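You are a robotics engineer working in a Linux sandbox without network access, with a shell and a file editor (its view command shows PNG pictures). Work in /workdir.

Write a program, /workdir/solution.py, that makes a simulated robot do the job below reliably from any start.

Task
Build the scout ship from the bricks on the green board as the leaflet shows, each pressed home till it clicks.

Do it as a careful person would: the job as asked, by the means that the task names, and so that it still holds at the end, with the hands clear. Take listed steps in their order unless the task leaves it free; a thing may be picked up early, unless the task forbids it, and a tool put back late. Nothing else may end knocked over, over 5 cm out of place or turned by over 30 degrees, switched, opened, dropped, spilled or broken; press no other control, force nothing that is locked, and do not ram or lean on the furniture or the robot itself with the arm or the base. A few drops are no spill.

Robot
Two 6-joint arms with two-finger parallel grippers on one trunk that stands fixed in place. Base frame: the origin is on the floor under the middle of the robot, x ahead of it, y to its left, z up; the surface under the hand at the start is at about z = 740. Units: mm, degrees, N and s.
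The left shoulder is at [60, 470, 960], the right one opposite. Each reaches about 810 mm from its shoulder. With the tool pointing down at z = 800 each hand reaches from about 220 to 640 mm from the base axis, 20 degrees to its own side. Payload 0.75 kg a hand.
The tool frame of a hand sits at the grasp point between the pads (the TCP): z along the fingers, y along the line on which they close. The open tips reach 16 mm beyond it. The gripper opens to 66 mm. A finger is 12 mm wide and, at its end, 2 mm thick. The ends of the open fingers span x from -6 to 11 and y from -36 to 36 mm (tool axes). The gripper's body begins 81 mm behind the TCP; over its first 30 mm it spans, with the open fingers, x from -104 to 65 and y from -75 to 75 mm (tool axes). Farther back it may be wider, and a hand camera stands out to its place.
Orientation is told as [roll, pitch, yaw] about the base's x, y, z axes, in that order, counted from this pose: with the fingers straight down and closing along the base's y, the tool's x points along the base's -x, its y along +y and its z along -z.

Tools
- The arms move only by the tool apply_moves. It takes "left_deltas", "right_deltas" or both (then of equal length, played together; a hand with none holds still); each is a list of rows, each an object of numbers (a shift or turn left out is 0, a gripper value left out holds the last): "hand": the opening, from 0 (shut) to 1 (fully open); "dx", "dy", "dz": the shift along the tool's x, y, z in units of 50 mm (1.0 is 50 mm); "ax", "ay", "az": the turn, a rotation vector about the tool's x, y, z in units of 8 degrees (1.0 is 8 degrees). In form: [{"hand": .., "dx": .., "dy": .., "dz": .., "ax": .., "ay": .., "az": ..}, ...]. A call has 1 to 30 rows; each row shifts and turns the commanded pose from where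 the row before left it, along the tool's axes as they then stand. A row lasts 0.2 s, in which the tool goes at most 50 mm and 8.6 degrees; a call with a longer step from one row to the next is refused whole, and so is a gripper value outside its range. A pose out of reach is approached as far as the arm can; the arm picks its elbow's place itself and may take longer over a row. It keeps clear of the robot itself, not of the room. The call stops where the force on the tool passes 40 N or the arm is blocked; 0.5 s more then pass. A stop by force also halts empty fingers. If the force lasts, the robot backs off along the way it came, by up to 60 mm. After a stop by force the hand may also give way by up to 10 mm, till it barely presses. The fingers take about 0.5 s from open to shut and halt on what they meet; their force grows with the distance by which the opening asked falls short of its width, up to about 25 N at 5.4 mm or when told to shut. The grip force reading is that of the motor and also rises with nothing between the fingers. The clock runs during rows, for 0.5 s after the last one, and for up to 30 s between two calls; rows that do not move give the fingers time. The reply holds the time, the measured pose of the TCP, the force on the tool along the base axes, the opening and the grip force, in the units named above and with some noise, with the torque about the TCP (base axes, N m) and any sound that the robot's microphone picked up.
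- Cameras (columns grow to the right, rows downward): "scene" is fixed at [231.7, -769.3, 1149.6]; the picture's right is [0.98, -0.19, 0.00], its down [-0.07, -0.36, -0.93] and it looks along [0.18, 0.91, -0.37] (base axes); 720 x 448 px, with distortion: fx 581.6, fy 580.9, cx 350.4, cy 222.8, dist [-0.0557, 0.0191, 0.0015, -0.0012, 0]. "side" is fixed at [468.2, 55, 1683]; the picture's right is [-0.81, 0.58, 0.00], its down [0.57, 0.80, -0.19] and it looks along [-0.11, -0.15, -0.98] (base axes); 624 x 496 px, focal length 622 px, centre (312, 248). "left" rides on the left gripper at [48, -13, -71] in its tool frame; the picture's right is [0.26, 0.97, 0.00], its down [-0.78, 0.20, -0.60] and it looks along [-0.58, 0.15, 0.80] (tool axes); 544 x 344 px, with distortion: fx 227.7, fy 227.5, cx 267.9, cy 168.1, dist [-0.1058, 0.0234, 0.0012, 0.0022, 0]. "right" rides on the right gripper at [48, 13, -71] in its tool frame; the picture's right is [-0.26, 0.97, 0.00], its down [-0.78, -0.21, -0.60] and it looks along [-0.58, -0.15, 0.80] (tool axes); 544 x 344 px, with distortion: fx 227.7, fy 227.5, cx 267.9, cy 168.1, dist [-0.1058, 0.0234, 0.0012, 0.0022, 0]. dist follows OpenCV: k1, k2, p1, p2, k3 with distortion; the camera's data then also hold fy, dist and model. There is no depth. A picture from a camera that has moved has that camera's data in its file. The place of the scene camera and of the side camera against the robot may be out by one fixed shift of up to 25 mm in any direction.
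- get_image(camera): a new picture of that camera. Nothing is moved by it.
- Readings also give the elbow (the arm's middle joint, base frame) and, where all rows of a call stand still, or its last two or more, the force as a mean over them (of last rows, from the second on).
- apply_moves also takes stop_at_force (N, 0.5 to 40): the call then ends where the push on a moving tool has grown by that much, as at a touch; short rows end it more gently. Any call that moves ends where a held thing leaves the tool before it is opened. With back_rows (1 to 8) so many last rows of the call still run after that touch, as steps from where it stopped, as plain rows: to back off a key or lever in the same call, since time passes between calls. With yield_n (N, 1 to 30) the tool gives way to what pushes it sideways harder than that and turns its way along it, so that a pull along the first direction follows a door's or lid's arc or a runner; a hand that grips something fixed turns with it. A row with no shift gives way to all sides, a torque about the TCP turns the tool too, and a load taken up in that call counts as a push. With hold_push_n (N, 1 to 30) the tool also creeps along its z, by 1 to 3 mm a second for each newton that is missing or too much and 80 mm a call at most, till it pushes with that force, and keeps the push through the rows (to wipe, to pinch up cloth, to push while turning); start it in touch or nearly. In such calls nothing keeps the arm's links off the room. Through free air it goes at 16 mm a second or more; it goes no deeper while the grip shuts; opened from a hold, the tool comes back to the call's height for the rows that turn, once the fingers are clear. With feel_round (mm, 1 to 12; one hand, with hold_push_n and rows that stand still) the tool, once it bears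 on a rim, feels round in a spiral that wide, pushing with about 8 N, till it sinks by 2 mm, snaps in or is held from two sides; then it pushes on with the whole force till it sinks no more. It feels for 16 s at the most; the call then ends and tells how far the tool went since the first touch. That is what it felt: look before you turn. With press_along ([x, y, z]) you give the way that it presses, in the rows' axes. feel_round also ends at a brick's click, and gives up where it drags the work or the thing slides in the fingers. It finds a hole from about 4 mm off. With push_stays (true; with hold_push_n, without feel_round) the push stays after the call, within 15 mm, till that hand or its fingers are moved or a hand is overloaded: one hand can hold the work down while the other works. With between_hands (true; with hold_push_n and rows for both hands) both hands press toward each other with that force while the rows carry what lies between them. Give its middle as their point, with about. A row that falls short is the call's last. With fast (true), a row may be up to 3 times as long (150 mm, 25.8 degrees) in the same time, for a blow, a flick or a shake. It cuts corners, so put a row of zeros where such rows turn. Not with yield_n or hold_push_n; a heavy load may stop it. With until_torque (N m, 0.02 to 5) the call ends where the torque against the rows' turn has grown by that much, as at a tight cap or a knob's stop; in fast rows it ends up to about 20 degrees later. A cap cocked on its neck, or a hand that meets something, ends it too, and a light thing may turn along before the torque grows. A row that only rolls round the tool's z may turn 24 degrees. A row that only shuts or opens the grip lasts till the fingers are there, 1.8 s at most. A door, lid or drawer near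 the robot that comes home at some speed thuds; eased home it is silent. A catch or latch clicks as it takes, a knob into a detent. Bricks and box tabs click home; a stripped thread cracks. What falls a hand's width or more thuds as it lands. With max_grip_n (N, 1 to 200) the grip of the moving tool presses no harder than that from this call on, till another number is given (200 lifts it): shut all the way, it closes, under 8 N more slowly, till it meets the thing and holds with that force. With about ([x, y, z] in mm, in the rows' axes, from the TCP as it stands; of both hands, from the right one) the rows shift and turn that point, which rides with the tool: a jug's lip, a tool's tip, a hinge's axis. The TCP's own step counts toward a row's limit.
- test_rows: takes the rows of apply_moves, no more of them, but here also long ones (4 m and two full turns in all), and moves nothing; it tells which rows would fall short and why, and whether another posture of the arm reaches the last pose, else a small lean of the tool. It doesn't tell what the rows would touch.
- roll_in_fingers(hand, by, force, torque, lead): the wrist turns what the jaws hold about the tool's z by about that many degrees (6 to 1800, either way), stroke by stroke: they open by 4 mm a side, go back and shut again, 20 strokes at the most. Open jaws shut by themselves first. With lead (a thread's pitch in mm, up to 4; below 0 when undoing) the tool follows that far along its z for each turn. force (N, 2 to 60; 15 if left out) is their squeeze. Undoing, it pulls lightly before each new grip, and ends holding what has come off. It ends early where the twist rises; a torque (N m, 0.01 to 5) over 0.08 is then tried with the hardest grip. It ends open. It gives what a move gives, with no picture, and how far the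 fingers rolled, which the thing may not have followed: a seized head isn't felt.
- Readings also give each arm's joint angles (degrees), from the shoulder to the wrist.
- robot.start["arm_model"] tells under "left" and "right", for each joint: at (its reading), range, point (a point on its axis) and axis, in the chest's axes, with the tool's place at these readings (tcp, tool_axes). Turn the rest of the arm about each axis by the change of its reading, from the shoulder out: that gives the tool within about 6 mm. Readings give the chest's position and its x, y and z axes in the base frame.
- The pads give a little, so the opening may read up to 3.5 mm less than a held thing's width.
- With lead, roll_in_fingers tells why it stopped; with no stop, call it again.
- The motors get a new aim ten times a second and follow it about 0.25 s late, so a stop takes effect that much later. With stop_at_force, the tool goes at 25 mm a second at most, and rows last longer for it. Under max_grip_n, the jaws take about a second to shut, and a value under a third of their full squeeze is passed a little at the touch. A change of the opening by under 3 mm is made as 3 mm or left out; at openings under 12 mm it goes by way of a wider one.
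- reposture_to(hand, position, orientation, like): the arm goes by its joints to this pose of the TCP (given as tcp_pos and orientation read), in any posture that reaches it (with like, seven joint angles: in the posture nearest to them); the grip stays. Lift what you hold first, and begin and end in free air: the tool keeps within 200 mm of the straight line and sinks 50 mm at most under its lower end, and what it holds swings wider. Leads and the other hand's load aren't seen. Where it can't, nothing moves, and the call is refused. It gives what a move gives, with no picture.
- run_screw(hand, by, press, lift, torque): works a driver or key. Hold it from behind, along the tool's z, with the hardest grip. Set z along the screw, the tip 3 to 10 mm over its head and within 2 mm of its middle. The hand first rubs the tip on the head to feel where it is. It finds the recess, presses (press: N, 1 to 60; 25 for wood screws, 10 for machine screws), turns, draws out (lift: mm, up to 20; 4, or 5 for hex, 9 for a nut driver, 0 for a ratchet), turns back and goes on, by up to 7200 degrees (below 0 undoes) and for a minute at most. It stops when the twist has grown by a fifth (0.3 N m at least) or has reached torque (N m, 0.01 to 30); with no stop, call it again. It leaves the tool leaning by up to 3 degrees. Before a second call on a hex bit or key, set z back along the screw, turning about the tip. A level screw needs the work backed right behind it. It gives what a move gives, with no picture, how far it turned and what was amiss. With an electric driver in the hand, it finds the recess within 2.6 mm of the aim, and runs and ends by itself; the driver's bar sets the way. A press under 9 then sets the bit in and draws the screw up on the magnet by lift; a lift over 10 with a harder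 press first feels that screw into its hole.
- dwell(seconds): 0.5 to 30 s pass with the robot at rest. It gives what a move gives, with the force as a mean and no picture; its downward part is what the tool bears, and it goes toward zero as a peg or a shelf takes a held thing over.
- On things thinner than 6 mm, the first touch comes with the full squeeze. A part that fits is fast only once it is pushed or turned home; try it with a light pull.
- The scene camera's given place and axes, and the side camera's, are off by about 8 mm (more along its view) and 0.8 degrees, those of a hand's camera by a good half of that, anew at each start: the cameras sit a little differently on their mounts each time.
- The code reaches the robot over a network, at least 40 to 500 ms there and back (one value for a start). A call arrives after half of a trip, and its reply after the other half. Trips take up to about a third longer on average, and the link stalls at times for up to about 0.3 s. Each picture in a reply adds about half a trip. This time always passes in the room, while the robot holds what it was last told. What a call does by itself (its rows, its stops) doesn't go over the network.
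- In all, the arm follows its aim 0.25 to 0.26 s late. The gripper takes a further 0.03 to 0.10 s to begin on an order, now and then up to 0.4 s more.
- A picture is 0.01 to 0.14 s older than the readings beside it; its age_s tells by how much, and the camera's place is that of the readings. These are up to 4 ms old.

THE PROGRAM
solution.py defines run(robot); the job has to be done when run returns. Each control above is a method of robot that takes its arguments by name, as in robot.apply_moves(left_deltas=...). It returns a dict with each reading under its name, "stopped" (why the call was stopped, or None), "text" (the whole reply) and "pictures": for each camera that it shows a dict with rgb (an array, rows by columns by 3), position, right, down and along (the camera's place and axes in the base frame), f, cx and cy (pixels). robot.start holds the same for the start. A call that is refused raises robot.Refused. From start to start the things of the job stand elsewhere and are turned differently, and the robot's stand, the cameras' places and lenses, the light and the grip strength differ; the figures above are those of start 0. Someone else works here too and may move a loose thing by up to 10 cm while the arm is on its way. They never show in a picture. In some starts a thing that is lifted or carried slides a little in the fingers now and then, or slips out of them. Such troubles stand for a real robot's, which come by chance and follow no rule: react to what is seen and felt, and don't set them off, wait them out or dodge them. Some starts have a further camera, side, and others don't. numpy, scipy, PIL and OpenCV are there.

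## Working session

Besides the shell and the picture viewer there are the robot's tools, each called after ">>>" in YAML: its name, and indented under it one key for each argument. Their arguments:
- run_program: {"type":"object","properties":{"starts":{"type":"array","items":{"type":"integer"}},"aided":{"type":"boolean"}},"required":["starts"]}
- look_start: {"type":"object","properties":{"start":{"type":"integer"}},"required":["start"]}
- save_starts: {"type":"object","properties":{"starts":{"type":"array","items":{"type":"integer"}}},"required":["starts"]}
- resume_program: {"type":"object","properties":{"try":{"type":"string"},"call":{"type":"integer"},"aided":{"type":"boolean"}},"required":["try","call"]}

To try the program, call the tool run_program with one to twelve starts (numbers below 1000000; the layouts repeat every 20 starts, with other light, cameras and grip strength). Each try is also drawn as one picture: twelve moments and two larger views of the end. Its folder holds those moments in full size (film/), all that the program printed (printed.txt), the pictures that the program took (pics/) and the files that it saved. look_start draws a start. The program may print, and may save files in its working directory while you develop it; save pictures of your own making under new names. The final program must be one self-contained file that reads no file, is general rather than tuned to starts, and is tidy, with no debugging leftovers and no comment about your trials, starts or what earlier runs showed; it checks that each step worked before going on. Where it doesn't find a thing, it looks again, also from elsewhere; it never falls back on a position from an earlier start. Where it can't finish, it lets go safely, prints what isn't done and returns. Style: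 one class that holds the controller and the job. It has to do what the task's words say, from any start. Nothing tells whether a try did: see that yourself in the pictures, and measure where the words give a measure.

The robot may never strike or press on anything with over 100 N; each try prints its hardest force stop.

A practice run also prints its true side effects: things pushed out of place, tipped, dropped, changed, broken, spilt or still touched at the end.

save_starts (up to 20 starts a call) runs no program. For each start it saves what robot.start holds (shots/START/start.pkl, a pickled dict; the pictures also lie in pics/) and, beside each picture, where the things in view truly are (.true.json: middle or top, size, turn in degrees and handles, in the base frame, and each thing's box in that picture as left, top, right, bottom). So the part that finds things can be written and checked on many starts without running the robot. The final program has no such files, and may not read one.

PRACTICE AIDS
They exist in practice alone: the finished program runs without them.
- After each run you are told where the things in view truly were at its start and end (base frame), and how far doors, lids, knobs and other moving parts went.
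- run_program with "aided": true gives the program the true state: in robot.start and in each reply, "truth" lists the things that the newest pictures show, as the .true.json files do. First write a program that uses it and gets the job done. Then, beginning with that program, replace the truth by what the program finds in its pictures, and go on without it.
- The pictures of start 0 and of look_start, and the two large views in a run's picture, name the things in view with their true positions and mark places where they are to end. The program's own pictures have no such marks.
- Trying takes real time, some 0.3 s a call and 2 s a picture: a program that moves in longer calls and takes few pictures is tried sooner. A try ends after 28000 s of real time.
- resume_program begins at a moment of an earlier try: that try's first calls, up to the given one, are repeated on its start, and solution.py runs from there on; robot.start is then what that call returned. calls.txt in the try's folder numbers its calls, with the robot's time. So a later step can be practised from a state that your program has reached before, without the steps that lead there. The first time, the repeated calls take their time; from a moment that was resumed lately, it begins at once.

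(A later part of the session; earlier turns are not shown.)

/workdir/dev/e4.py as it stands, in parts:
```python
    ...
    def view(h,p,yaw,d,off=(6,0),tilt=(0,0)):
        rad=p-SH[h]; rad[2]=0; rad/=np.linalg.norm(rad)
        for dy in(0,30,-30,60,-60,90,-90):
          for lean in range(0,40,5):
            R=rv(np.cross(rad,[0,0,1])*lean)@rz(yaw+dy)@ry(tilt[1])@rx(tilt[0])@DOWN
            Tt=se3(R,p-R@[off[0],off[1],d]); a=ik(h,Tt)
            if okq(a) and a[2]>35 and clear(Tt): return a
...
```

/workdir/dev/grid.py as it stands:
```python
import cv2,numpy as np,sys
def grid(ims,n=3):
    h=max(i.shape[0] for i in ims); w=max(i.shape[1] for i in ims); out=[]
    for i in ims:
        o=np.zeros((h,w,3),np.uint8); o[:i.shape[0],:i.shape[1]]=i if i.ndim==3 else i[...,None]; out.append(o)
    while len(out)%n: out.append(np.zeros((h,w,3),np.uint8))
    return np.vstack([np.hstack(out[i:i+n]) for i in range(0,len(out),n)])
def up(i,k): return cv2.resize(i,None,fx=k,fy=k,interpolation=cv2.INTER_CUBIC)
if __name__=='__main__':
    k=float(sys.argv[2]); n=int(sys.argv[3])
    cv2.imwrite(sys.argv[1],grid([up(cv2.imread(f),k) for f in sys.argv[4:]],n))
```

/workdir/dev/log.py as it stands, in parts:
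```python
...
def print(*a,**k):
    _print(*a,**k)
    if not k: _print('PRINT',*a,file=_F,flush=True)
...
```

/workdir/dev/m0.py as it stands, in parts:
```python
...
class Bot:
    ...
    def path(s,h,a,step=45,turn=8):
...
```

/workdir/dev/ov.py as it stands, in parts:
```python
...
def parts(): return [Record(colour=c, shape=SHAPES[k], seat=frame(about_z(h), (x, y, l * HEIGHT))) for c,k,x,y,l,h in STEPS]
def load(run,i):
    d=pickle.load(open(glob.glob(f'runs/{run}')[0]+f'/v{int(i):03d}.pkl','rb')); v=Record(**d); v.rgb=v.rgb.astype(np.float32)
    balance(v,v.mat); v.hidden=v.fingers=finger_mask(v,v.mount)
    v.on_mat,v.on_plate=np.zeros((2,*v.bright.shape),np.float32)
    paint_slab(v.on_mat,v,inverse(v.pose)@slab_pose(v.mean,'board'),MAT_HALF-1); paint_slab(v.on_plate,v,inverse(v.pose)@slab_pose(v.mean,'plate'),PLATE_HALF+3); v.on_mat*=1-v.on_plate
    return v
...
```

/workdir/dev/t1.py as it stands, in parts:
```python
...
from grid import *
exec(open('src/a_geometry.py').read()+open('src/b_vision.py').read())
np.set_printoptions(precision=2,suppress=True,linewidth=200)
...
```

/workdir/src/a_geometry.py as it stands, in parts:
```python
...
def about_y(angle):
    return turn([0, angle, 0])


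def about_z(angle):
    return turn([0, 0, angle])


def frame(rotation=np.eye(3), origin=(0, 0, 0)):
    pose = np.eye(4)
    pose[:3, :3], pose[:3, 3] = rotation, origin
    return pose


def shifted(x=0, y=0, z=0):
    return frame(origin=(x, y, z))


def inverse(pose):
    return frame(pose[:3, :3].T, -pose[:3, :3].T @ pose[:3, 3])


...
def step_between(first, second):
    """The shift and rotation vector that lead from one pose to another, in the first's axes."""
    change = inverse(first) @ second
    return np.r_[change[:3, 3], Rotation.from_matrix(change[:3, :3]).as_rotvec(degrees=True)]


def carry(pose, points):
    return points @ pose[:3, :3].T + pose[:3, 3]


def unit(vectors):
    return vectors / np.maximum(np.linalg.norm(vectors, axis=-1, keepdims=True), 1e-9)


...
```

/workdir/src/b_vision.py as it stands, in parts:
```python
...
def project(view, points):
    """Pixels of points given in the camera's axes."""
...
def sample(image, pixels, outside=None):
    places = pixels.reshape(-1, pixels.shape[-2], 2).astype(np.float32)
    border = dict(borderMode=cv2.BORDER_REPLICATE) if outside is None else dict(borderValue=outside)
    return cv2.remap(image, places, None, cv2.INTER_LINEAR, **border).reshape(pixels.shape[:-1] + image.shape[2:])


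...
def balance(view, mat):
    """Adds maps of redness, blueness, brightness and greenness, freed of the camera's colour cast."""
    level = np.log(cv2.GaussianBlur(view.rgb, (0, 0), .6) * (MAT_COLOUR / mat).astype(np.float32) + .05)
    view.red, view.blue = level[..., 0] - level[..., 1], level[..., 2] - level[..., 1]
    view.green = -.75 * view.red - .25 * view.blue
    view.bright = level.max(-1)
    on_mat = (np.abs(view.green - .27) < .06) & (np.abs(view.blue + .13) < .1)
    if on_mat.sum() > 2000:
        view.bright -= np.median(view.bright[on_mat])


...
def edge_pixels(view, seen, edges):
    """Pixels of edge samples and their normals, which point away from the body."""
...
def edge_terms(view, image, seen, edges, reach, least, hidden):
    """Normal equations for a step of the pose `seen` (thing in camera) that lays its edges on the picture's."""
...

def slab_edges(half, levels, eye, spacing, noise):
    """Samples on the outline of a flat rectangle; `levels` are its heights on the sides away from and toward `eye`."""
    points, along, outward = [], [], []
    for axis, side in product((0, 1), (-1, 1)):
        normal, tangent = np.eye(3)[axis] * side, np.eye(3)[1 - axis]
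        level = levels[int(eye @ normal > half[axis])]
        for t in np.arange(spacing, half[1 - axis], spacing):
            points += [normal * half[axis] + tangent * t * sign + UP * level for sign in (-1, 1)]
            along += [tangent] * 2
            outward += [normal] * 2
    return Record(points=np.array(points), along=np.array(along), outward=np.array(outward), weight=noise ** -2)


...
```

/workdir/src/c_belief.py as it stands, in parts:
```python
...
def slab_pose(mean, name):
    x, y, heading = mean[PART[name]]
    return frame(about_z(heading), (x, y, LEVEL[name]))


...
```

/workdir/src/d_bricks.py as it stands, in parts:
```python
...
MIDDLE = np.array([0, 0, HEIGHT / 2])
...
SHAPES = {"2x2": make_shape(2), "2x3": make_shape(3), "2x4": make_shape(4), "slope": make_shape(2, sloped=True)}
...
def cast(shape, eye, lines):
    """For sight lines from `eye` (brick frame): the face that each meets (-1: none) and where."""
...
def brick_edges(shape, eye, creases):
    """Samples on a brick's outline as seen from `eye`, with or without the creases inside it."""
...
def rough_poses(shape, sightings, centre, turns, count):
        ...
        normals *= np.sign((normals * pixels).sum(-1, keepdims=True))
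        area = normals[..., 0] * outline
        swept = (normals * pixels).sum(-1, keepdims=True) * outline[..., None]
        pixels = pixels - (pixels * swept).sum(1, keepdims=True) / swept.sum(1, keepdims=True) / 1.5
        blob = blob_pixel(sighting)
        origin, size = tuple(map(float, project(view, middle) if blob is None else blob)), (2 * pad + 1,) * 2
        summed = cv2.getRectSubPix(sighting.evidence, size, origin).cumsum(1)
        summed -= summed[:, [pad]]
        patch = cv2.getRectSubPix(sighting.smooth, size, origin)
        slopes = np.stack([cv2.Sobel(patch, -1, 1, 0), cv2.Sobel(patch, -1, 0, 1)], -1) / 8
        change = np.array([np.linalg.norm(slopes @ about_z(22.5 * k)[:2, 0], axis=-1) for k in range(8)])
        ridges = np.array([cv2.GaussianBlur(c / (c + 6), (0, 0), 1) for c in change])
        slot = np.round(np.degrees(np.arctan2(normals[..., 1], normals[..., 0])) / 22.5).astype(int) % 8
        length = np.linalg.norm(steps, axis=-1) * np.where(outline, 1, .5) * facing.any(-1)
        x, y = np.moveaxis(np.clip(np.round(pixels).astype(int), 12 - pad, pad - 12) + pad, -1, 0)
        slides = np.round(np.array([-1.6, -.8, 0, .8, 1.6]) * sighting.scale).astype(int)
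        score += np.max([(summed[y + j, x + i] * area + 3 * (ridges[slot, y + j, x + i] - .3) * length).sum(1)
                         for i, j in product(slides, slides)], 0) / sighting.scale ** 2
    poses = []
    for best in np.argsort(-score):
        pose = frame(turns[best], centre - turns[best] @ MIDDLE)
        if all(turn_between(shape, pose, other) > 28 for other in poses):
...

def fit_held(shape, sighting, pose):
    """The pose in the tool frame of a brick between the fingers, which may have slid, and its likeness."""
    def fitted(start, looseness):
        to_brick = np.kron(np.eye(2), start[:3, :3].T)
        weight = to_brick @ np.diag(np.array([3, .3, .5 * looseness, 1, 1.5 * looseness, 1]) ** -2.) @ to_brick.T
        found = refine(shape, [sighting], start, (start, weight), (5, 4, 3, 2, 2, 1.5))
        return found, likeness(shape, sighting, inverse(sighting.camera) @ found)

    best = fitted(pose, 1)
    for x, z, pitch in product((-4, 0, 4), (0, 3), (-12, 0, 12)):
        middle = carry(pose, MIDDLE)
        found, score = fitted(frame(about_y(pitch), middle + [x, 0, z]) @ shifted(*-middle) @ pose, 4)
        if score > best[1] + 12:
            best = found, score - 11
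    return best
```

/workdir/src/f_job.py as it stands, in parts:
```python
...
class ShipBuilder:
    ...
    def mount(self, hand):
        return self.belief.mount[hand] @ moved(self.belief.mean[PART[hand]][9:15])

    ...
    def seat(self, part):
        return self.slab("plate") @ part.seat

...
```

```bash
cd /workdir && cat runs/023_start0/o.txt | cut -c1-250 | head -190
```

```text
  view 100 t=70 r {'b': (35, 45), 'p': (62, 79)} [ 429.55 -108.28  -90.18  360.22 -109.4    81.81] 11
      seen [-3.44  0.9  28.06  0.32  0.18 12.18]
      t=72 [ 0.72 -0.16 11.44 -0.06 -0.15 12.04] [-0.6, -0.7, -0.1] 14.7
      t=73 [ 0.61 -1.05  5.48 -0.37 -0.18 11.91] [0.5, 0.5, 1.5] 14.7
      t=74 [ 0.76  0.6   0.8  -0.2  -0.04 12.01] [-1.7, -2.3, 3.5] 14.7
### N 0 leg [-1.02  0.25]
   0 [-1.08  0.33] z -0.1 F [-0.87  0.08] read [ 1.05 -0.16] 7.0 [ 0.2  -0.02 -0.01]
   1 [-1.12  0.33] z -0.13 F [-1.73  0.19] read [ 1.33 -0.18] 9.5 [ 0.3  -0.12  0.09]
   2 [-1.06  0.26] z -0.13 F [-2.6   0.29] read [ 3.23 -0.41] 6.7 [ 0.3  -0.12  0.09]
   3 [-0.68  0.16] z -0.1 F [-3.47  0.37] read [2.49 0.93] 4.5 [ 0.2  -0.02 -0.11]
   4 [0.3 0.1] z 0.03 F [-4.35  0.45] read [ 3.51 -1.35] 6.8 [-0.    0.08 -0.22]
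   5 [0.3 0.1] z 0.03 F [-0.85  0.51] read [-1.6  -1.36] 6.3 [-0.    0.08 -0.22]
   6 [0.3 0.1] z 0.03 F [0.2  0.56] read [-2.53 -0.57] 4.7 [-0.    0.08 -0.22]
   7 [0.03 0.04] z 0.03 F [0.66 0.62] read [-1.89 -0.56] 7.6 [-0.11 -0.01 -0.02]
### N 0 leg [-0.9  -0.55]
   0 [-1.11 -0.63] z -0.0 F [-0.57  0.01] read [ 1.62 -0.2 ] 11.0 [ 0.09 -0.11  0.19]
   1 [-1.02 -0.64] z -0.03 F [-1.35 -0.17] read [1.4  1.45] 7.6 [ 0.19 -0.22  0.19]
   2 [-0.76 -0.59] z -0.01 F [-2.12 -0.36] read [3.07 0.25] 5.5 [ 0.09 -0.11  0.19]
   3 [-0.7  -0.67] z -0.01 F [-2.83 -0.57] read [1.93 1.9 ] 8.0 [ 0.09 -0.12  0.09]
   4 [-0.67 -0.6 ] z -0.03 F [-3.48 -0.81] read [4.41 1.91] 7.6 [ 0.19 -0.22  0.19]
   5 [-0.5  -0.58] z -0.02 F [-4.15 -1.05] read [2.76 2.47] 5.4 [ 0.2  -0.11  0.19]
   6 [ 0.17 -0.19] z -0.09 F [-4.73 -1.31] read [2.38 0.44] 7.7 [-0.11 -0.11  0.08]
### N 0 leg [ 1.43 -1.26]
   0 [1.62 0.83] z 0.01 F [-0.74 -1.54] read [-0.32  1.3 ] 3.5 [-0.12 -0.12  0.08]
   1 [1.57 0.83] z 0.01 F [ 0.58 -0.3 ] read [-3.18  0.19] 3.0 [-0.   -0.01  0.39]
   2 [0.47 0.9 ] z 0.11 F [1.37 0.07] read [-1.45  0.47] 4.7 [ 0.09 -0.02  0.09]
   3 [0.29 0.74] z 0.19 F [1.79 0.38] read [-2.83  0.09] 2.5 [ 0.09 -0.13  0.09]
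   4 [ 0.11 -1.2 ] z -0.0 F [2.12 0.71] read [-3.44  0.49] 1.3 [ 0.09 -0.13 -0.11]
   5 [-0.19 -1.31] z -0.0 F [ 2.2  -0.14] read [-4.51  0.37] 4.6 [ 0.09 -0.13 -0.11]
   6 [-0.31 -0.99] z -0.02 F [ 0.53 -0.48] read [0.33 1.46] 5.7 [ 0.19 -0.12  0.19]
   7 [-0.31 -0.99] z -0.02 F [-0.11 -0.82] read [-0.28  1.73] 5.6 [ 0.19 -0.12  0.19]
   8 [-0.31 -0.99] z -0.02 F [-0.37 -1.15] read [1.14 1.75] 5.8 [ 0.19 -0.12  0.19]
   9 [-0.15 -0.88] z -0.12 F [-0.64 -1.49] read [0.63 1.58] 5.0 [-0.02 -0.32  0.29]
   10 [ 0.05 -0.58] z -0.1 F [-0.79 -1.83] read [-1.87  1.43] 4.8 [-0.01 -0.21  0.39]
   11 [ 0.33 -0.26] z 0.12 F [-0.17 -2.17] read [-2.72  2.28] 2.7 [-0.11 -0.11  0.28]
   12 [ 0.42 -0.05] z 0.12 F [ 0.45 -2.32] read [-2.98  2.58] 4.4 [-0.11 -0.11  0.28]
   13 [0.3  0.24] z 0.12 F [ 1.08 -2.35] read [-3.44  2.2 ] 3.5 [-0.11 -0.12  0.18]
### N 0 leg [1.63 1.03]
   0 [1.49 1.04] z 0.12 F [ 1.85 -0.52] read [-4.    0.54] 5.0 [-0.12 -0.12  0.18]
   1 [1.04 0.45] z -0.1 F [2.58 0.04] read [-4.23  0.34] 2.7 [-0.02 -0.22  0.28]
   2 [-0.57  0.31] z 0.08 F [3.41 0.18] read [-5.14  0.49] 3.2 [ 0.08 -0.32  0.29]
   3 [-0.7  0.3] z -0.0 F [0.23 0.35] read [-0.02 -0.28] 5.2 [ 0.19 -0.13  0.09]
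   4 [-0.78  0.24] z -0.0 F [-0.76  0.49] read [-0.67 -2.14] 9.9 [ 0.19 -0.13 -0.01]
   5 [-0.71  0.16] z -0.0 F [-1.62  0.59] read [ 0.56 -0.97] 4.6 [ 0.19 -0.12  0.09]
   6 [-0.57  0.15] z -0.01 F [-2.49  0.67] read [ 2.67 -1.14] 6.9 [ 0.19 -0.12  0.19]
   7 [-0.48 -0.06] z -0.01 F [-3.34  0.76] read [ 2.53 -1.13] 7.9 [ 0.07 -0.24 -0.32]
   8 [-0.32 -0.  ] z -0.01 F [-4.06  0.19] read [0.64 0.02] 6.6 [ 0.18 -0.13 -0.21]
   9 [ 0.62 -0.24] z -0.06 F [-4.54  0.06] read [ 1.45 -0.47] 6.7 [-0.    0.08 -0.02]
   10 [ 0.54 -0.24] z -0.06 F [-0.52 -0.11] read [-2.18 -0.67] 5.1 [-0.11 -0.02 -0.02]
   11 [ 0.55 -0.16] z -0.06 F [ 0.66 -0.25] read [-3.94  0.46] 4.9 [-0.    0.08 -0.02]
   12 [-0.88 -0.1 ] z -0.0 F [ 1.49 -0.34] read [-1.05  0.16] 4.8 [ 0.19 -0.13 -0.01]
   13 [-0.91 -0.13] z -0.02 F [-0.45 -0.38] read [ 0.56 -0.05] 9.6 [ 0.18 -0.23 -0.01]
### N 0 leg [-1.01 -1.55]
   0 [-0.81 -1.42] z 0.01 F [-0.94 -0.67] read [-1.9   1.01] 5.4 [ 0.08 -0.13 -0.12]
   1 [-0.81 -1.42] z 0.01 F [-1.39 -0.98] read [0.88 1.28] 5.4 [ 0.08 -0.13 -0.12]
   2 [-0.81 -1.42] z 0.01 F [-1.83 -1.28] read [1.22 1.96] 6.4 [ 0.08 -0.13 -0.12]
   3 [-0.77 -1.39] z -0.0 F [-2.28 -1.58] read [3.24 2.36] 8.0 [ 0.08 -0.23 -0.12]
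   4 [-0.77 -1.39] z -0.0 F [-2.71 -1.89] read [3.53 2.34] 7.7 [ 0.08 -0.23 -0.12]
   5 [-0.16 -0.76] z 0.02 F [-3.15 -2.2 ] read [2.46 2.35] 7.9 [-0.13 -0.23 -0.02]
   6 [ 0.27 -0.12] z -0.07 F [-3.33 -2.54] read [0.92 2.62] 7.4 [-0.12 -0.13 -0.12]
### N 2 leg [-0.03  1.5 ]
   0 [-0.42  1.39] z -0.2 F [-0.02  0.35] read [-0.93 -0.92] 12.4 [ 0.09 -0.12  0.29]
   1 [-0.26  1.27] z -0.08 F [-0.28  0.69] read [-1.55 -1.58] 4.8 [ 0.1  -0.02  0.28]
   2 [-0.25  1.27] z -0.18 F [-0.46  1.03] read [-1.07 -1.83] 5.5 [ 0.1  -0.01  0.39]
   3 [-0.87  0.7 ] z -0.11 F [-0.63  1.37] read [ 0.06 -2.7 ] 9.8 [ 0.19 -0.13  0.09]
   4 [-0.62  0.38] z -0.1 F [-1.33  1.59] read [-0.08 -1.91] 5.2 [ 0.08 -0.14 -0.42]
   5 [-0.63  0.24] z -0.1 F [-2.1   1.77] read [ 1.8 -3.2] 7.3 [ 0.08 -0.14 -0.42]
   6 [-0.61  0.37] z -0.1 F [-2.94  1.9 ] read [ 1.9  -2.85] 7.7 [ 0.08 -0.14 -0.32]
   7 [-0.16 -0.1 ] z -0.17 F [-3.71  2.08] read [ 1.29 -2.45] 7.5 [-0.01 -0.02  0.08]
### N 2 leg [-1.63 -0.14]
   0 [-1.54 -0.01] z -0.2 F [-4.61  0.59] read [ 5.79 -0.33] 10.9 [ 0.09 -0.12 -0.01]
   1 [-1.02 -0.23] z -0.19 F [-5.51  0.18] read [ 4.26 -0.84] 9.4 [ 0.1  -0.01  0.19]
   2 [-1.   -0.27] z -0.17 F [-6.39 -0.02] read [5.34 0.2 ] 9.7 [-0.   -0.01  0.18]
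   3 [ 0.08 -0.46] z -0.09 F [-7.26 -0.12] read [ 6.17 -0.93] 11.2 [ 0.1  -0.02 -0.01]
   4 [ 0.26 -0.41] z -0.07 F [-2.06 -0.39] read [0.8  0.29] 7.0 [-0.11 -0.02 -0.22]
   5 [ 0.33 -0.49] z -0.07 F [-0.23 -0.62] read [-1.77  0.85] 5.3 [-0.11 -0.01 -0.02]
   6 [ 0.28 -0.36] z -0.07 F [ 0.43 -0.91] read [-3.22  0.55] 8.1 [-0.22 -0.11  0.08]
   7 [ 0.14 -0.32] z -0.08 F [ 0.85 -1.12] read [-1.02  1.36] 8.9 [-0.11 -0.1   0.48]
   8 [ 0.08 -0.24] z -0.08 F [ 1.06 -1.3 ] read [-2.13  1.73] 7.8 [-0.11 -0.1   0.48]
### N 2 leg [ 0.54 -1.13]
   0 [ 0.55 -0.99] z 0.02 F [ 1.45 -1.62] read [-3.95  2.02] 6.6 [-0.11 -0.11  0.38]
   1 [0.23 0.3 ] z 0.22 F [ 1.88 -1.93] read [-0.85  1.77] 4.1 [-0.11 -0.12  0.18]
   2 [0.1  0.31] z 0.22 F [ 2.23 -0.4 ] read [-2.38  0.34] 3.9 [-0.11 -0.11  0.38]
   3 [-0.69  0.29] z -0.01 F [2.39 0.06] read [-1.52 -0.37] 10.6 [ 0.08 -0.22  0.19]
   4 [-0.71  0.15] z -0.11 F [-0.12  0.19] read [-1.04 -1.41] 6.1 [ 0.08 -0.23  0.09]
   5 [-0.71  0.15] z -0.11 F [-1.    0.26] read [ 1.55 -1.05] 6.9 [ 0.08 -0.23  0.09]
   6 [-0.72  0.15] z -0.11 F [-1.88  0.34] read [ 0.95 -0.5 ] 9.1 [ 0.08 -0.23 -0.01]
   7 [-0.54  0.02] z -0.1 F [-2.76  0.41] read [ 2.3  -1.32] 7.7 [ 0.09 -0.11  0.39]
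   8 [-0.01  0.05] z -0.18 F [-3.56  0.42] read [ 2.33 -0.12] 8.7 [-0.01 -0.02  0.08]
### N 2 leg [-0.36 -0.34]
   0 [-0.29 -0.28] z -0.18 F [-4.1  -0.07] read [ 1.96 -0.3 ] 9.1 [-0.01 -0.02 -0.02]
   1 [-0.25 -0.24] z -0.19 F [-4.53 -0.24] read [ 3.63 -0.72] 8.2 [-0.02 -0.13 -0.12]
   2 [-0.31 -0.17] z -0.19 F [-4.9  -0.38] read [ 4.51 -0.37] 11.8 [-0.02 -0.13 -0.12]
   3 [-0.   -0.24] z -0.18 F [-5.37 -0.48] read [3.49 1.91] 9.2 [-0.12 -0.12 -0.02]
### N 2 leg [ 0.4  -0.48]
   0 [ 0.48 -0.42] z -0.18 F [-1.04 -0.75] read [-1.62  0.98] 6.5 [-0.12 -0.12  0.08]
   1 [ 0.27 -0.3 ] z -0.19 F [ 0.36 -0.98] read [-1.23  1.45] 12.3 [-0.01 -0.12  0.29]
   2 [ 0.27 -0.3 ] z -0.19 F [ 0.76 -1.16] read [-0.91  1.85] 10.2 [-0.01 -0.12  0.29]
   3 [ 0.27 -0.3 ] z -0.19 F [ 1.16 -1.33] read [-1.53  2.11] 7.7 [-0.01 -0.12  0.29]
   4 [ 0.34 -0.24] z -0.19 F [ 1.56 -1.51] read [-1.82  1.21] 6.4 [-0.01 -0.12  0.29]
   5 [ 0.27 -0.16] z -0.19 F [ 2.07 -1.65] read [-1.56  2.61] 5.6 [-0.01 -0.12  0.19]
   6 [ 0.27 -0.16] z -0.19 F [ 2.48 -1.74] read [-0.89  2.13] 5.9 [-0.01 -0.12  0.19]
   7 [ 0.22 -0.09] z -0.09 F [ 2.89 -1.84] read [-1.81  1.35] 4.3 [-0.01 -0.12  0.28]
### N 5 leg [1.58 0.83]
   0 [1.3  2.39] z -0.09 F [0.8  0.16] read [-3.21 -0.23] 7.9 [-0.01 -0.12  0.48]
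   1 [1.23 2.32] z -0.09 F [1.23 0.47] read [-3.12 -0.03] 7.2 [-0.01 -0.11  0.58]
   2 [1.1  2.29] z -0.05 F [1.65 0.78] read [-3.04 -1.67] 8.5 [-0.1   0.1   0.68]
   3 [0.74 2.2 ] z -0.17 F [2.04 1.1 ] read [-2.88 -1.4 ] 8.2 [-0.01 -0.02  0.38]
   4 [0.59 2.07] z -0.17 F [2.33 1.43] read [-3.09 -2.23] 8.1 [-0.01 -0.02  0.38]
   5 [0.11 1.56] z -0.17 F [2.57 1.76] read [-5.06 -2.85] 9.9 [-0.01 -0.02  0.28]
   6 [-0.04  0.6 ] z -0.2 F [2.63 2.11] read [-1.7  -2.63] 7.9 [ 0.08 -0.13 -0.01]
   7 [-0.6  -0.82] z -0.09 F [0.73 2.46] read [-2.5  -2.78] 10.1 [ 0.19 -0.03 -0.11]
   8 [-0.46 -0.76] z -0.09 F [-0.31  0.46] read [ 0.34 -0.24] 9.5 [ 0.08 -0.13 -0.22]
   9 [-0.46 -0.76] z -0.09 F [-0.78 -0.16] read [2.28 0.1 ] 12.4 [ 0.08 -0.13 -0.22]
   10 [-0.36 -0.71] z -0.09 F [-1.24 -0.46] read [ 4.25 -0.06] 10.9 [ 0.09 -0.12  0.08]
   11 [-0.43 -0.63] z -0.19 F [-1.66 -0.77] read [ 2.62 -0.  ] 13.8 [ 0.09 -0.12  0.08]
   12 [-0.38 -0.6 ] z -0.11 F [-2.16 -1.06] read [ 2.96 -0.24] 13.0 [ 0.08 -0.22  0.09]
   13 [-0.29 -0.58] z -0.09 F [-2.64 -1.36] read [4.69 0.97] 12.1 [-0.02 -0.23 -0.02]
### N 5 leg [-2.08  0.78]
   0 [-1.65  0.88] z -0.3 F [-3.49 -0.28] read [7.47 0.31] 11.1 [-0.02 -0.23 -0.02]
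   1 [-1.51  0.87] z -0.3 F [-4.28  0.08] read [6.98 0.28] 11.6 [-0.02 -0.23 -0.02]
   2 [-0.82  0.46] z -0.3 F [-5.06  0.25] read [ 5.16 -0.21] 10.7 [ 0.09 -0.11  0.19]
   3 [-0.53  0.43] z -0.3 F [-5.84  0.43] read [6.19 0.28] 12.1 [ 0.1  -0.11  0.39]
   4 [0.24 0.32] z 0.03 F [-6.55  0.65] read [4.9 0.1] 12.1 [-0.1  -0.    0.38]
   5 [0.49 0.4 ] z 0.05 F [-1.6   0.83] read [-1.06 -1.69] 10.2 [-0.09  0.1   0.38]
   6 [0.47 0.41] z 0.04 F [0.21 1.05] read [-3.94 -1.38] 12.0 [-0.1   0.09  0.18]
   7 [0.4  0.34] z 0.05 F [0.9  1.28] read [-2.39 -2.29] 7.4 [-0.1   0.09  0.18]
   8 [0.16 0.34] z 0.03 F [1.49 1.48] read [-1.76 -2.41] 10.8 [0.   0.09 0.08]
   9 [0.16 0.34] z 0.03 F [1.73 1.68] read [-2.   -1.96] 10.2 [0.   0.09 0.08]
   10 [0.08 0.28] z 0.03 F [1.96 1.88] read [-1.44 -2.01] 10.7 [0.   0.09 0.08]
### N 5 leg [1.7  0.39]
   0 [ 0.9  -0.52] z -0.16 F [2.84 1.95] read [-3.84 -1.82] 7.6 [-0.    0.09 -0.12]
   1 [-0.38 -0.48] z -0.21 F [3.61 0.41] read [-1.87  0.51] 11.5 [ 0.2  -0.11  0.19]
   2 [-0.35 -0.58] z -0.22 F [ 0.52 -0.15] read [-0.82  0.35] 11.1 [ 0.19 -0.22  0.09]
   3 [-0.23 -0.59] z -0.22 F [-0.31 -0.45] read [1.13 0.83] 8.8 [ 0.18 -0.23 -0.11]
   4 [-0.02 -0.47] z -0.2 F [-0.63 -0.78] read [1.56 1.72] 7.5 [ 0.09 -0.12 -0.01]
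   5 [-0.08 -0.4 ] z -0.3 F [-0.66 -1.05] read [0.45 1.17] 9.9 [ 0.09 -0.12 -0.01]
   6 [-0.08 -0.4 ] z -0.3 F [-0.78 -1.28] read [1.11 2.25] 9.4 [ 0.09 -0.12 -0.01]
   7 [-0.01 -0.33] z -0.3 F [-0.9  -1.52] read [0.36 1.74] 10.2 [ 0.09 -0.12 -0.01]
   8 [ 0.02 -0.35] z -0.3 F [-0.91 -1.71] read [0.84 2.41] 9.7 [ 0.1  -0.1   0.39]
   9 [ 0.09 -0.28] z -0.3 F [-0.25 -1.91] read [-0.93  2.49] 8.5 [ 0.1  -0.1   0.39]
   10 [ 0.05 -0.25] z -0.28 F [ 0.07 -2.08] read [-1.37  2.38] 9.8 [-0.01 -0.1   0.38]
### N 5 leg [-0.3  -2.06]
   0 [-0.11 -1.9 ] z -0.2 F [-0.11 -2.43] read [-1.08  3.28] 14.5 [-0.02 -0.21  0.18]
   1 [-0.02 -1.87] z -0.18 F [-0.16 -2.78] read [-0.72  4.24] 10.9 [-0.12 -0.22  0.08]
   2 [-0.02 -0.96] z -0.29 F [-0.17 -3.13] read [-0.41  3.72] 9.8 [-0.12 -0.22 -0.02]
   3 [0.37 2.02] z 0.04 F [-0.19 -3.48] read [-0.32  3.01] 8.7 [-0.22 -0.13  0.08]
   4 [0.48 2.92] z -0.29 F [ 0.11 -0.7 ] read [1.15 0.19] 12.3 [-0.12 -0.23  0.28]
   5 [0.41 2.85] z -0.29 F [0.25 0.14] read [ 0.45 -1.46] 10.3 [-0.12 -0.23  0.28]
   6 [0.43 2.74] z -0.28 F [0.38 0.48] read [ 0.09 -1.5 ] 9.6 [-0.12 -0.12  0.38]
   7 [0.44 2.74] z -0.27 F [0.52 0.83] read [-0.67 -2.14] 8.5 [-0.11 -0.12  0.58]
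   8 [0.34 2.72] z -0.29 F [0.66 1.17] read [-1.07 -1.83] 8.1 [-0.01 -0.12  0.48]
   9 [0.43 2.67] z -0.28 F [0.78 1.52] read [-1.38 -2.09] 7.8 [-0.   -0.02  0.48]
   10 [0.29 2.62] z -0.27 F [0.92 1.87] read [-1.37 -2.87] 9.8 [0.1  0.08 0.49]
   11 [0.06 1.81] z -0.07 F [1.02 2.21] read [-0.34 -3.31] 7.5 [0.1  0.08 0.28]
   12 [-0.03  1.78] z -0.09 F [1.05 2.56] read [-1.64 -3.63] 9.3 [0.2  0.08 0.29]
   13 [-0.07  1.75] z -0.07 F [0.3  2.91] read [-0.13 -4.18] 11.1 [0.21 0.19 0.39]
### N 5 leg [-2.15  2.9 ]
   0 [-2.21  2.77] z -0.1 F [-0.45  3.2 ] read [ 3.57 -4.97] 10.9 [0.31 0.08 0.39]
   1 [-1.23  0.47] z -0.33 F [-1.01  3.47] read [ 3.99 -4.09] 11.3 [ 0.4  -0.03 -0.2 ]
   2 [-0.96 -0.38] z -0.36 F [-1.85  3.59] read [ 3.27 -4.31] 12.6 [ 0.49 -0.15 -0.6 ]
   3 [-0.29 -1.81] z -0.15 F [-2.68  0.95] read [ 5.31 -0.08] 12.4 [ 0.39 -0.14 -0.7 ]
   4 [ 0.4  -1.71] z 0.06 F [-2.82 -0.06] read [3.89 0.68] 8.9 [ 0.29 -0.13 -0.4 ]
   5 [ 1.45 -1.54] z -0.09 F [-0.64 -0.4 ] read [-0.21  0.87] 6.4 [-0.   -0.01 -0.21]
   6 [ 1.45 -1.54] z -0.09 F [ 0.42 -0.66] read [-2.71  0.72] 8.8 [-0.   -0.01 -0.21]
   7 [ 1.4 -1.5] z -0.08 F [ 1.04 -0.91] read [-3.9   0.89] 10.3 [-0.11 -0.01 -0.21]
   8 [ 0.24 -0.61] z -0.21 F [ 1.65 -1.17] read [-2.55  0.07] 10.4 [ 0.1  -0.1   0.39]
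   9 [ 0.24 -0.61] z -0.21 F [ 1.99 -1.49] read [-1.42  2.6 ] 11.1 [ 0.1  -0.1   0.39]
   10 [ 0.18 -0.53] z -0.21 F [ 2.33 -1.82] read [-3.26  1.83] 9.4 [ 0.1  -0.1   0.39]
   11 [ 0.18 -0.53] z -0.21 F [ 2.59 -2.13] read [-1.77  2.7 ] 8.5 [ 0.1  -0.1   0.39]
   12 [-0.07  0.01] z -0.02 F [ 2.86 -2.44] read [-1.9   2.85] 9.4 [ 0.09 -0.2   0.49]
slip test
5 -0.14 [-5.2, 0.3, 13.5] 14.7
10 -0.24 [-3.0, 0.8, 19.2] 14.8
14 -0.34 [-2.6, 1.8, 23.1] 14.7
18 -0.35 [-3.4, 0.5, 26.3] 14.7
22 -0.35 [-1.1, 2.9, 28.8] 14.7
26 -0.45 [-0.8, 3.4, 33.0] 14.7
30 -0.55 [-1.3, 3.3, 35.9] 14.7
34 -0.55 [-0.8, 4.2, 39.6] 14.7
  view 101 t=202 r {'b': (25, 35), 'p': (59, 71)} [ 429.6  -108.24  -90.18  361.35 -108.74   81.91] 11
      seen None
```

```bash
cd /workdir && grep -n "view\|PLACE\|TAKE" runs/019_start0/o.txt | sed -n 14,62p | cut -c1-70; python3 dev/ov.py 019_start0 16 17 18 19 20 29 31 33 48
```

```text
15:  view 13 t=49 r {'b': (100, 105), 'p': (36, 49)} [ 429.61 -107.75 
16:  view 14 t=52 r {'b': (54, 55), 'p': (33, 36)} [ 429.88 -107.67  -
18:TAKE t=52 white right cost 1 open 30 tooltilt 0 q [ 38.  32. 104.  
19:  view 15 t=59 r {'b': (47, 52), 'p': (34, 53)} [ 429.54 -107.92  -
20:  view 16 t=66 r {'b': (44, 49), 'p': (61, 76)} [ 429.4  -108.18  -
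22:PLACE t=66
23:  view 17 t=68 r {'b': (38, 44), 'p': (63, 80)} [ 429.48 -108.14  -
26:  view 18 t=69 r {'b': (35, 40), 'p': (59, 77)} [ 429.57 -108.11  -
35:  view 19 t=77 r {'b': (33, 37), 'p': (56, 73)} [ 429.66 -108.08  -
39:  view 20 t=79 r {'b': (44, 49), 'p': (69, 86)} [ 429.72 -108.11  -
52:  view 21 t=92 r {'b': (64, 64), 'p': (70, 71)} [ 429.68 -108.34  -
53:  view 22 t=95 r {'b': (53, 56), 'p': (32, 44)} [ 429.57 -108.44  -
55:TAKE t=95 yellow right cost 24 open 30 tooltilt 24 q [ 70.  43.  86
56:  view 23 t=103 r {'b': (57, 63), 'p': (50, 60)} [ 429.3  -108.53  
57:  view 24 t=111 r {'b': (65, 69), 'p': (63, 74)} [ 429.26 -108.54  
60:  view 25 t=114 r {'b': (59, 67), 'p': (53, 63)} [ 428.62 -108.94  
62:  view 26 t=120 r {'b': (80, 88), 'p': (69, 92)} [ 428.8  -108.87  
63:  view 27 t=124 r {'b': (90, 90), 'p': (64, 65)} [ 428.67 -108.97  
65:TAKE t=124 yellow right cost 1 open 30 tooltilt 0 q [44. 48. 73. -1
66:  view 28 t=129 r {'b': (67, 73), 'p': (54, 66)} [ 428.66 -108.99  
67:  view 29 t=137 r {'b': (62, 70), 'p': (56, 71)} [ 428.59 -109.    
69:PLACE t=137
70:  view 30 t=141 r {'b': (39, 43), 'p': (67, 78)} [ 428.6  -109.02  
73:  view 31 t=142 r {'b': (36, 39), 'p': (58, 69)} [ 428.59 -109.05  
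83:  view 32 t=151 r {'b': (31, 35), 'p': (62, 75)} [ 428.56 -109.09  
95:  view 33 t=161 r {'b': (29, 33), 'p': (63, 76)} [ 428.57 -109.13  
99:  view 34 t=163 r {'b': (41, 46), 'p': (81, 96)} [ 428.57 -109.19  
113:  view 35 t=178 r {'b': (117, 122), 'p': (119, 136)} [ 428.56 -109
114:  view 36 t=181 r {'b': (37, 46), 'p': (88, 115)} [ 428.57 -109.23
116:TAKE t=181 yellow right cost 1 open 30 tooltilt 0 q [ 51.  38.  91
118:  view 37 t=192 r {'b': (51, 53), 'p': (75, 81)} [ 428.59 -109.2  
122:  view 38 t=199 r {'b': (53, 54), 'p': (78, 82)} [ 428.59 -109.18 
124:PLACE t=199
125:  view 39 t=204 r {'b': (37, 42), 'p': (65, 79)} [ 428.56 -109.22 
128:  view 40 t=205 r {'b': (34, 38), 'p': (67, 79)} [ 428.58 -109.24 
136:  view 41 t=212 r {'b': (28, 33), 'p': (58, 72)} [ 428.56 -109.28 
148:  view 42 t=222 r {'b': (29, 35), 'p': (57, 72)} [ 428.56 -109.3  
157:  view 43 t=229 r {'b': (28, 34), 'p': (57, 72)} [ 428.58 -109.32 
161:  view 44 t=231 r {'b': (37, 44), 'p': (70, 88)} [ 428.58 -109.36 
171:  view 45 t=240 r {'b': (84, 84), 'p': (71, 71)} [ 428.57 -109.39 
172:  view 46 t=244 r {'b': (48, 55), 'p': (45, 58)} [ 428.59 -109.33 
175:TAKE t=244 orange right cost 1 open 30 tooltilt 0 q [  58.   48.  
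176:  view 47 t=248 r {'b': (35, 35), 'p': (60, 60)} [ 428.58 -109.24 
177:  view 48 t=255 r {'b': (41, 42), 'p': (89, 91)} [ 428.59 -109.17 
179:PLACE t=255
180:  view 49 t=259 r {'b': (40, 43), 'p': (62, 70)} [ 428.55 -109.15 
183:  view 50 t=260 r {'b': (34, 37), 'p': (52, 60)} [ 428.54 -109.16 
192:  view 51 t=268 r {'b': (31, 35), 'p': (45, 56)} [ 428.52 -109.19 
196:  view 52 t=270 r {'b': (38, 43), 'p': (61, 73)} [ 428.52 -109.19 
```

View /workdir/view/a.png

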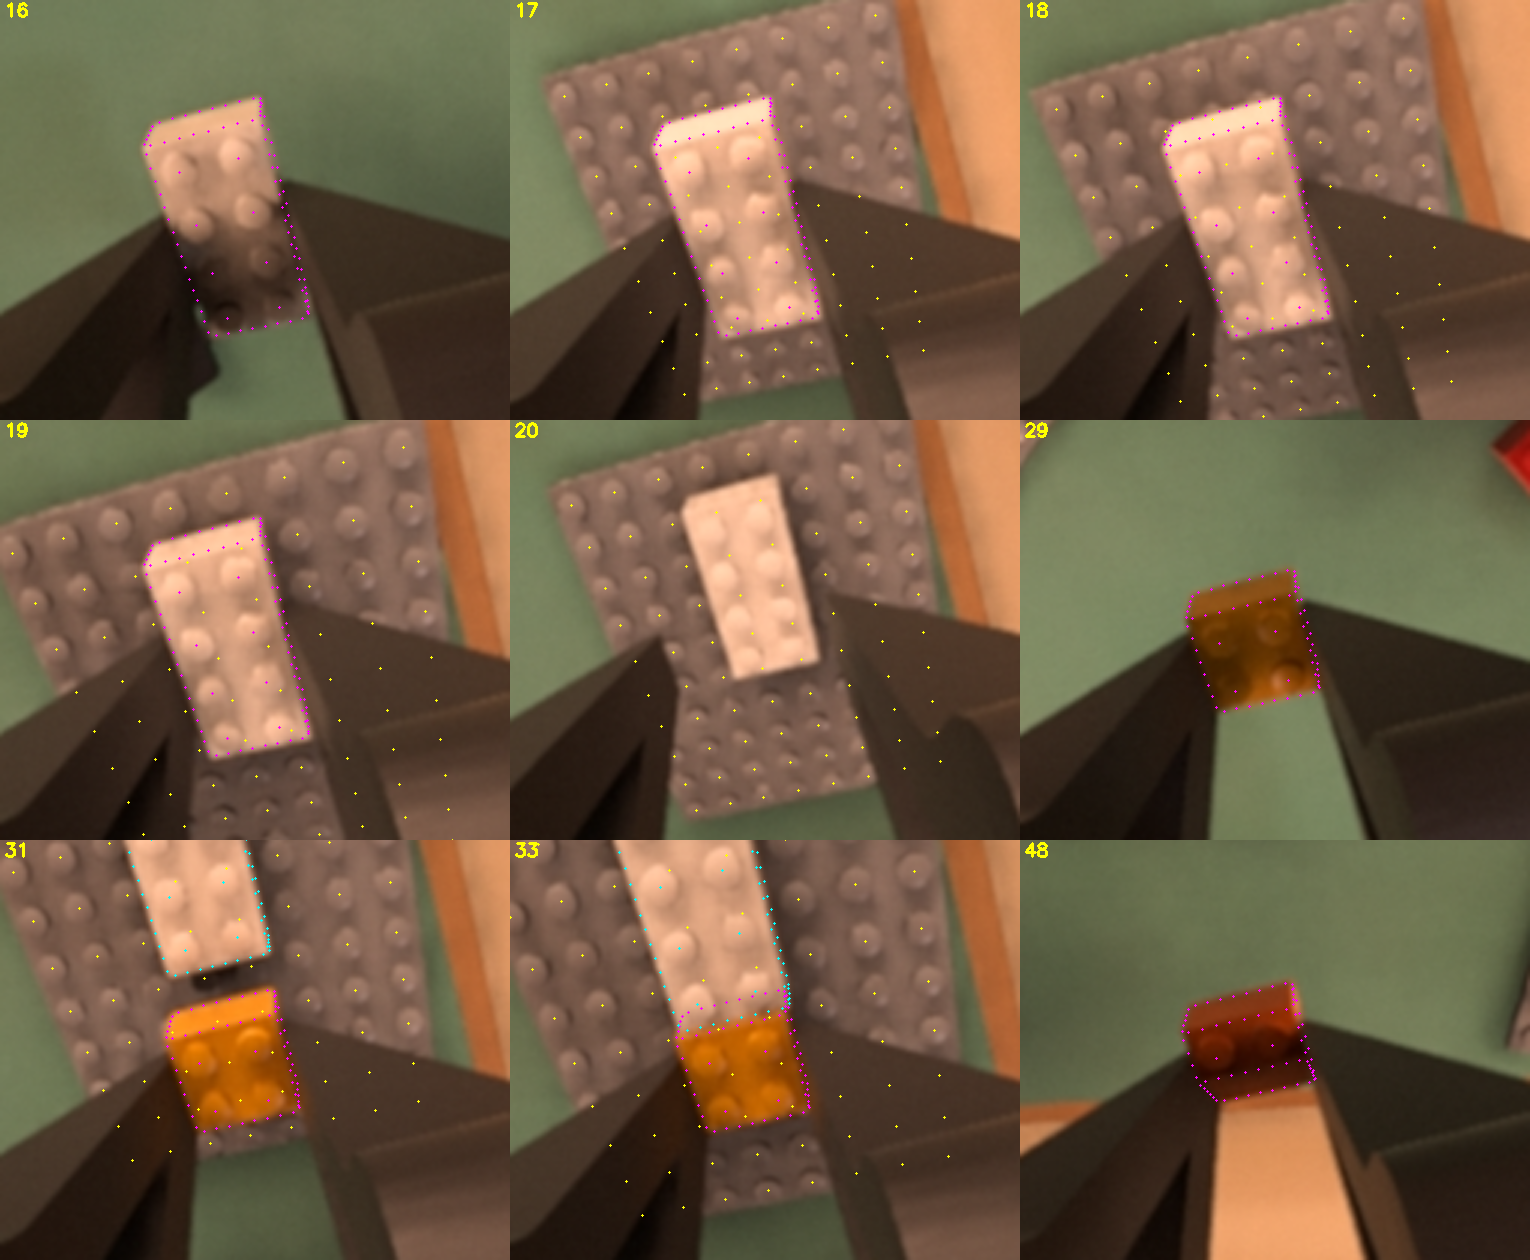

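```bash
cd /workdir && python3 - <<'E'
import re
p='src/b_vision.py'; s=open(p).read()
s=s.replace('''def slab_edges(half''','''def ridge_maps(image, half_strength):
    """For eight directions, how plainly the colour changes that way at each pixel, from 0 to 1."""
    slopes = np.stack([cv2.Sobel(image, -1, 1, 0), cv2.Sobel(image, -1, 0, 1)], -1) / 8
    change = [np.linalg.norm(slopes @ about_z(22.5 * k)[:2, 0], axis=-1) for k in range(8)]
    return np.array([cv2.GaussianBlur(c / (c + half_strength), (0, 0), 1) for c in change], np.float32)


def ridge_slots(normals):
    return np.round(np.degrees(np.arctan2(normals[..., 1], normals[..., 0])) / 22.5).astype(int) % 8


def edge_support(view, seen, edges, shifts, hidden):
    """How well a picture bears out these edges when the pose `seen` is shifted by each of these (camera axes)."""
    pixels = project(view, carry(seen, edges.points) + shifts[:, None])
    height, width = hidden.shape
    stacked = np.clip(pixels, 0, [width - 1, height - 1])
    stacked[..., 1] += height * ridge_slots(edge_pixels(view, seen, edges)[1])
    support = (sample(view.ridges.reshape(-1, width), stacked) - .3) * (1 - sample(hidden, pixels, 1))
    return (support * np.sqrt(edges.weight)).sum(1)


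def chosen(edges, keep):
    return Record(**{name: values[keep] for name, values in vars(edges).items()})


def slab_edges(half''')
s=s.replace('''    view.bright = level.max(-1)
''','''    view.bright = level.max(-1)
    view.tones = 100 * np.log(cv2.GaussianBlur(view.rgb, (0, 0), .5) + 25)
    view.ridges = ridge_maps(view.tones, 5)
''')
open(p,'w').write(s)
p='src/d_bricks.py'; s=open(p).read()
s=s.replace('''        patch = cv2.getRectSubPix(sighting.smooth, size, origin)
        slopes = np.stack([cv2.Sobel(patch, -1, 1, 0), cv2.Sobel(patch, -1, 0, 1)], -1) / 8
        change = np.array([np.linalg.norm(slopes @ about_z(22.5 * k)[:2, 0], axis=-1) for k in range(8)])
        ridges = np.array([cv2.GaussianBlur(c / (c + 6), (0, 0), 1) for c in change])
        slot = np.round(np.degrees(np.arctan2(normals[..., 1], normals[..., 0])) / 22.5).astype(int) % 8
''','''        ridges, slot = ridge_maps(cv2.getRectSubPix(sighting.smooth, size, origin), 6), ridge_slots(normals)
''')
i=s.index('def fit_held(')
s=s[:i]+'''def unblocked(points, eye, bodies):
    """Whether each point can be seen from `eye` past these bricks."""
    free = np.ones(len(points), bool)
    for body in bodies:
        near, far = inverse(body.seat)[:3, 3] + body.seat[:3, :3].T @ eye, carry(inverse(body.seat), points)
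        grown = Record(normals=body.shape.normals, offsets=body.shape.offsets + .6 + body.shape.normals[:, 2].clip(0))
        face, entry = cast(grown, near, unit(far - near))
        free &= (face < 0) | (np.linalg.norm(entry - near, axis=1) > np.linalg.norm(far - near, axis=1))
    return free


def fit_held(shape, view, mount, pose, spread, ship):
    """The pose in the tool frame of a brick between the fingers, and how well the picture bears it out.

    It is expected at `pose`, give or take `spread` in x, z and pitch, but may have slid. The ship (tool
    frame) may hide a part of it.
    """
    middle, to_camera = carry(pose, MIDDLE), inverse(mount)

    def slid(x, z, pitch):
        return frame(about_y(pitch), middle + [x, 0, z]) @ shifted(*-middle) @ pose

    def edges_at(place):
        edges = brick_edges(shape, carry(inverse(place), mount[:3, 3]), True)
        return chosen(edges, unblocked(carry(place, edges.points), mount[:3, 3], ship))

    slides = np.array(list(product(np.arange(-9, 9.1, .5), [0], np.arange(-4, 7.1, 1))))
    options = []
    for pitch in range(-45, 46, 3):
        place = slid(0, 0, pitch)
        support = edge_support(view, to_camera @ place, edges_at(place), slides @ mount[:3, :3], view.fingers)
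        surprise = np.square(slides[:, ::2] / spread[:2]).sum(1) + (pitch / spread[2]) ** 2
        best = np.argmax(support - .5 * np.log1p(surprise))
        options.append((support[best] - .5 * np.log1p(surprise[best]), surprise[best], *slides[best, ::2], pitch))
    support, surprise, *slide = max(options)
    state, weight = np.array(slide, float), np.diag(spread ** -2.) / max(surprise / 4, 1)
    for reach in (2, 2, 1.5, 1.5):
        place = slid(*state)
        terms = edge_terms(view, view.tones, to_camera @ place, edges_at(place), reach, 8, view.fingers)
        lever = np.array([step_between(place, slid(*state + .01 * step)) for step in np.eye(3)]).T / .01
        state += np.linalg.solve(lever.T @ terms.matrix @ lever + weight, lever.T @ terms.vector - weight @ state)
    return slid(*state), support, state, terms
'''
open(p,'w').write(s)
E
cat > dev/h1.py <<'E'
import sys; sys.path.insert(0,'dev')
from ov import *
import time
rng=np.random.default_rng(0)
ims=[]
for run in sys.argv[1:]:
  for f in sorted(glob.glob(f'runs/{run}/v*.pkl')):
    i=int(f[-7:-4])
    if pickle.load(open(f,'rb'))['held'] is None: continue
    v=load(run,i); sh=SHAPES[v.held[1]]; pose=v.held[2]
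    T=v.mount@inverse(v.pose)@slab_pose(v.mean,'plate')
    ship=[Record(shape=p.shape,seat=T@p.seat) for p in parts()[:v.built]]
    t=time.time(); p0,sup,st,terms=fit_held(sh,v,v.mount,pose,np.array([1.,1.,2.]),ship); t=time.time()-t
    out=[]
    for k in range(4):
        d=rng.uniform(-1,1,3)*[5,3,15]; m=carry(p0,MIDDLE)
        q=frame(about_y(d[2]),m+[d[0],0,d[1]])@shifted(*-m)@p0
        p1=fit_held(sh,v,v.mount,q,np.array([1.,1.,2.]),ship)[0]
        e=np.r_[(carry(p1,MIDDLE)-m)[::2],step_between(p0,p1)[4]]; out.append(e.round(1))
    print(run,i,v.held[0],st,round(sup,1),terms.hits,terms.free,f'{t:.2f}s',*out)
E
python3 dev/h1.py 019_start0 019_start18
```

```text
019_start0 16 white [ 0.11 -0.28  0.61] 16.5 37 48 0.07s [  1.   -1.2 -14.9] [-0.   0.2  3.9] [-0.1  0.5  1.8] [  0.3   0.8 -14.5]
019_start0 17 white [ 0.23 -0.84  0.04] 18.4 44 49 0.07s [ 0.2 -0.8  1.7] [-0.1 -0.   0.8] [  0.5   0.3 -13.3] [-0.  -0.2  1.2]
019_start0 18 white [ 0.23 -0.82 -0.16] 19.1 39 48 0.07s [ 0.2 -0.8  2.4] [ 0.1 -0.5  1.3] [  0.6  -0.2 -11.3] [ 0.2 -0.3 -2.5]
019_start0 19 white [ 0.2  -0.97 -0.36] 19.9 38 48 0.07s [ 0.1 -0.4  2.3] [ 0.1  0.2 -3.8] [ 0.3 -0.4 -2.4] [ 0.2 -0.5  0.9]
019_start0 24 yellow [-0.01  0.42 -0.05] 12.8 17 37 0.06s [-1.1  2.8  8.5] [  5.5   3.6 -18.6] [  5.7   3.1 -17.3] [  6.6   1.  -15.9]
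019_start0 25 yellow [-0.26 -0.13  0.26] 13.1 19 36 0.06s [  0.8  -0.6 -12.4] [ 0.4 -1.1  4.9] [-1.1  3.3 -3.8] [-0.6  2.  12.6]
019_start0 29 yellow [-0.16  0.23 -0.33] 13.2 23 31 0.06s [-0.9  2.6 -0.1] [-0.5  1.6  2.3] [-0.3  1.1  1.2] [0.  0.9 8.5]
019_start0 30 yellow [ 0.37 -0.03  0.1 ] 13.6 26 30 0.06s [-0.6  1.4  6. ] [ 0.2 -0.7  3.6] [ 0.2  0.2 -6.9] [-0.4  1.   6.2]
019_start0 31 yellow [ 0.34 -0.02  0.51] 13.9 31 31 0.06s [-0.4  0.8 10.4] [ 12.2   7.5 -44.1] [ 12.2   7.6 -45.3] [-0.2  0.3 10.5]Traceback (most recent call last):
  File "/workdir/dev/h1.py", line 18, in <module>
    p1=fit_held(sh,v,v.mount,q,np.array([1.,1.,2.]),ship)[0]
       ~~~~~~~~^^^^^^^^^^^^^^^^^^^^^^^^^^^^^^^^^^^^^^^^^^
  File "src/d_bricks.py", line 350, in fit_held
    terms = edge_terms(view, view.tones, to_camera @ place, edges_at(place), reach, 8, view.fingers)
  File "src/b_vision.py", line 114, in edge_terms
    offsets, strength = strongest_step(image, pixels, normals, reach)
                        ~~~~~~~~~~~~~~^^^^^^^^^^^^^^^^^^^^^^^^^^^^^^^
  File "src/b_vision.py", line 101, in strongest_step
    profile = sample(image, pixels[:, None, None] + offsets[:, None, None] * normals[:, None, None] + across).mean(2)
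              ~~~~~~^^^^^^^^^^^^^^^^^^^^^^^^^^^^^^^^^^^^^^^^^^^^^^^^^^^^^^^^^^^^^^^^^^^^^^^^^^^^^^^^^^^^^^^^^
  File "src/b_vision.py", line 35, in sample
    return cv2.remap(image, places, None, cv2.INTER_LINEAR, **border).reshape(pixels.shape[:-1] + image.shape[2:])
           ~~~~~~~~~^^^^^^^^^^^^^^^^^^^^^^^^^^^^^^^^^^^^^^^^^^^^^^^^^
cv2.error: OpenCV(4.12.0) /io/opencv/modules/imgproc/src/imgwarp.cpp:1703: error: (-215:Assertion failed) !_map1.empty() in function 'remap'
```

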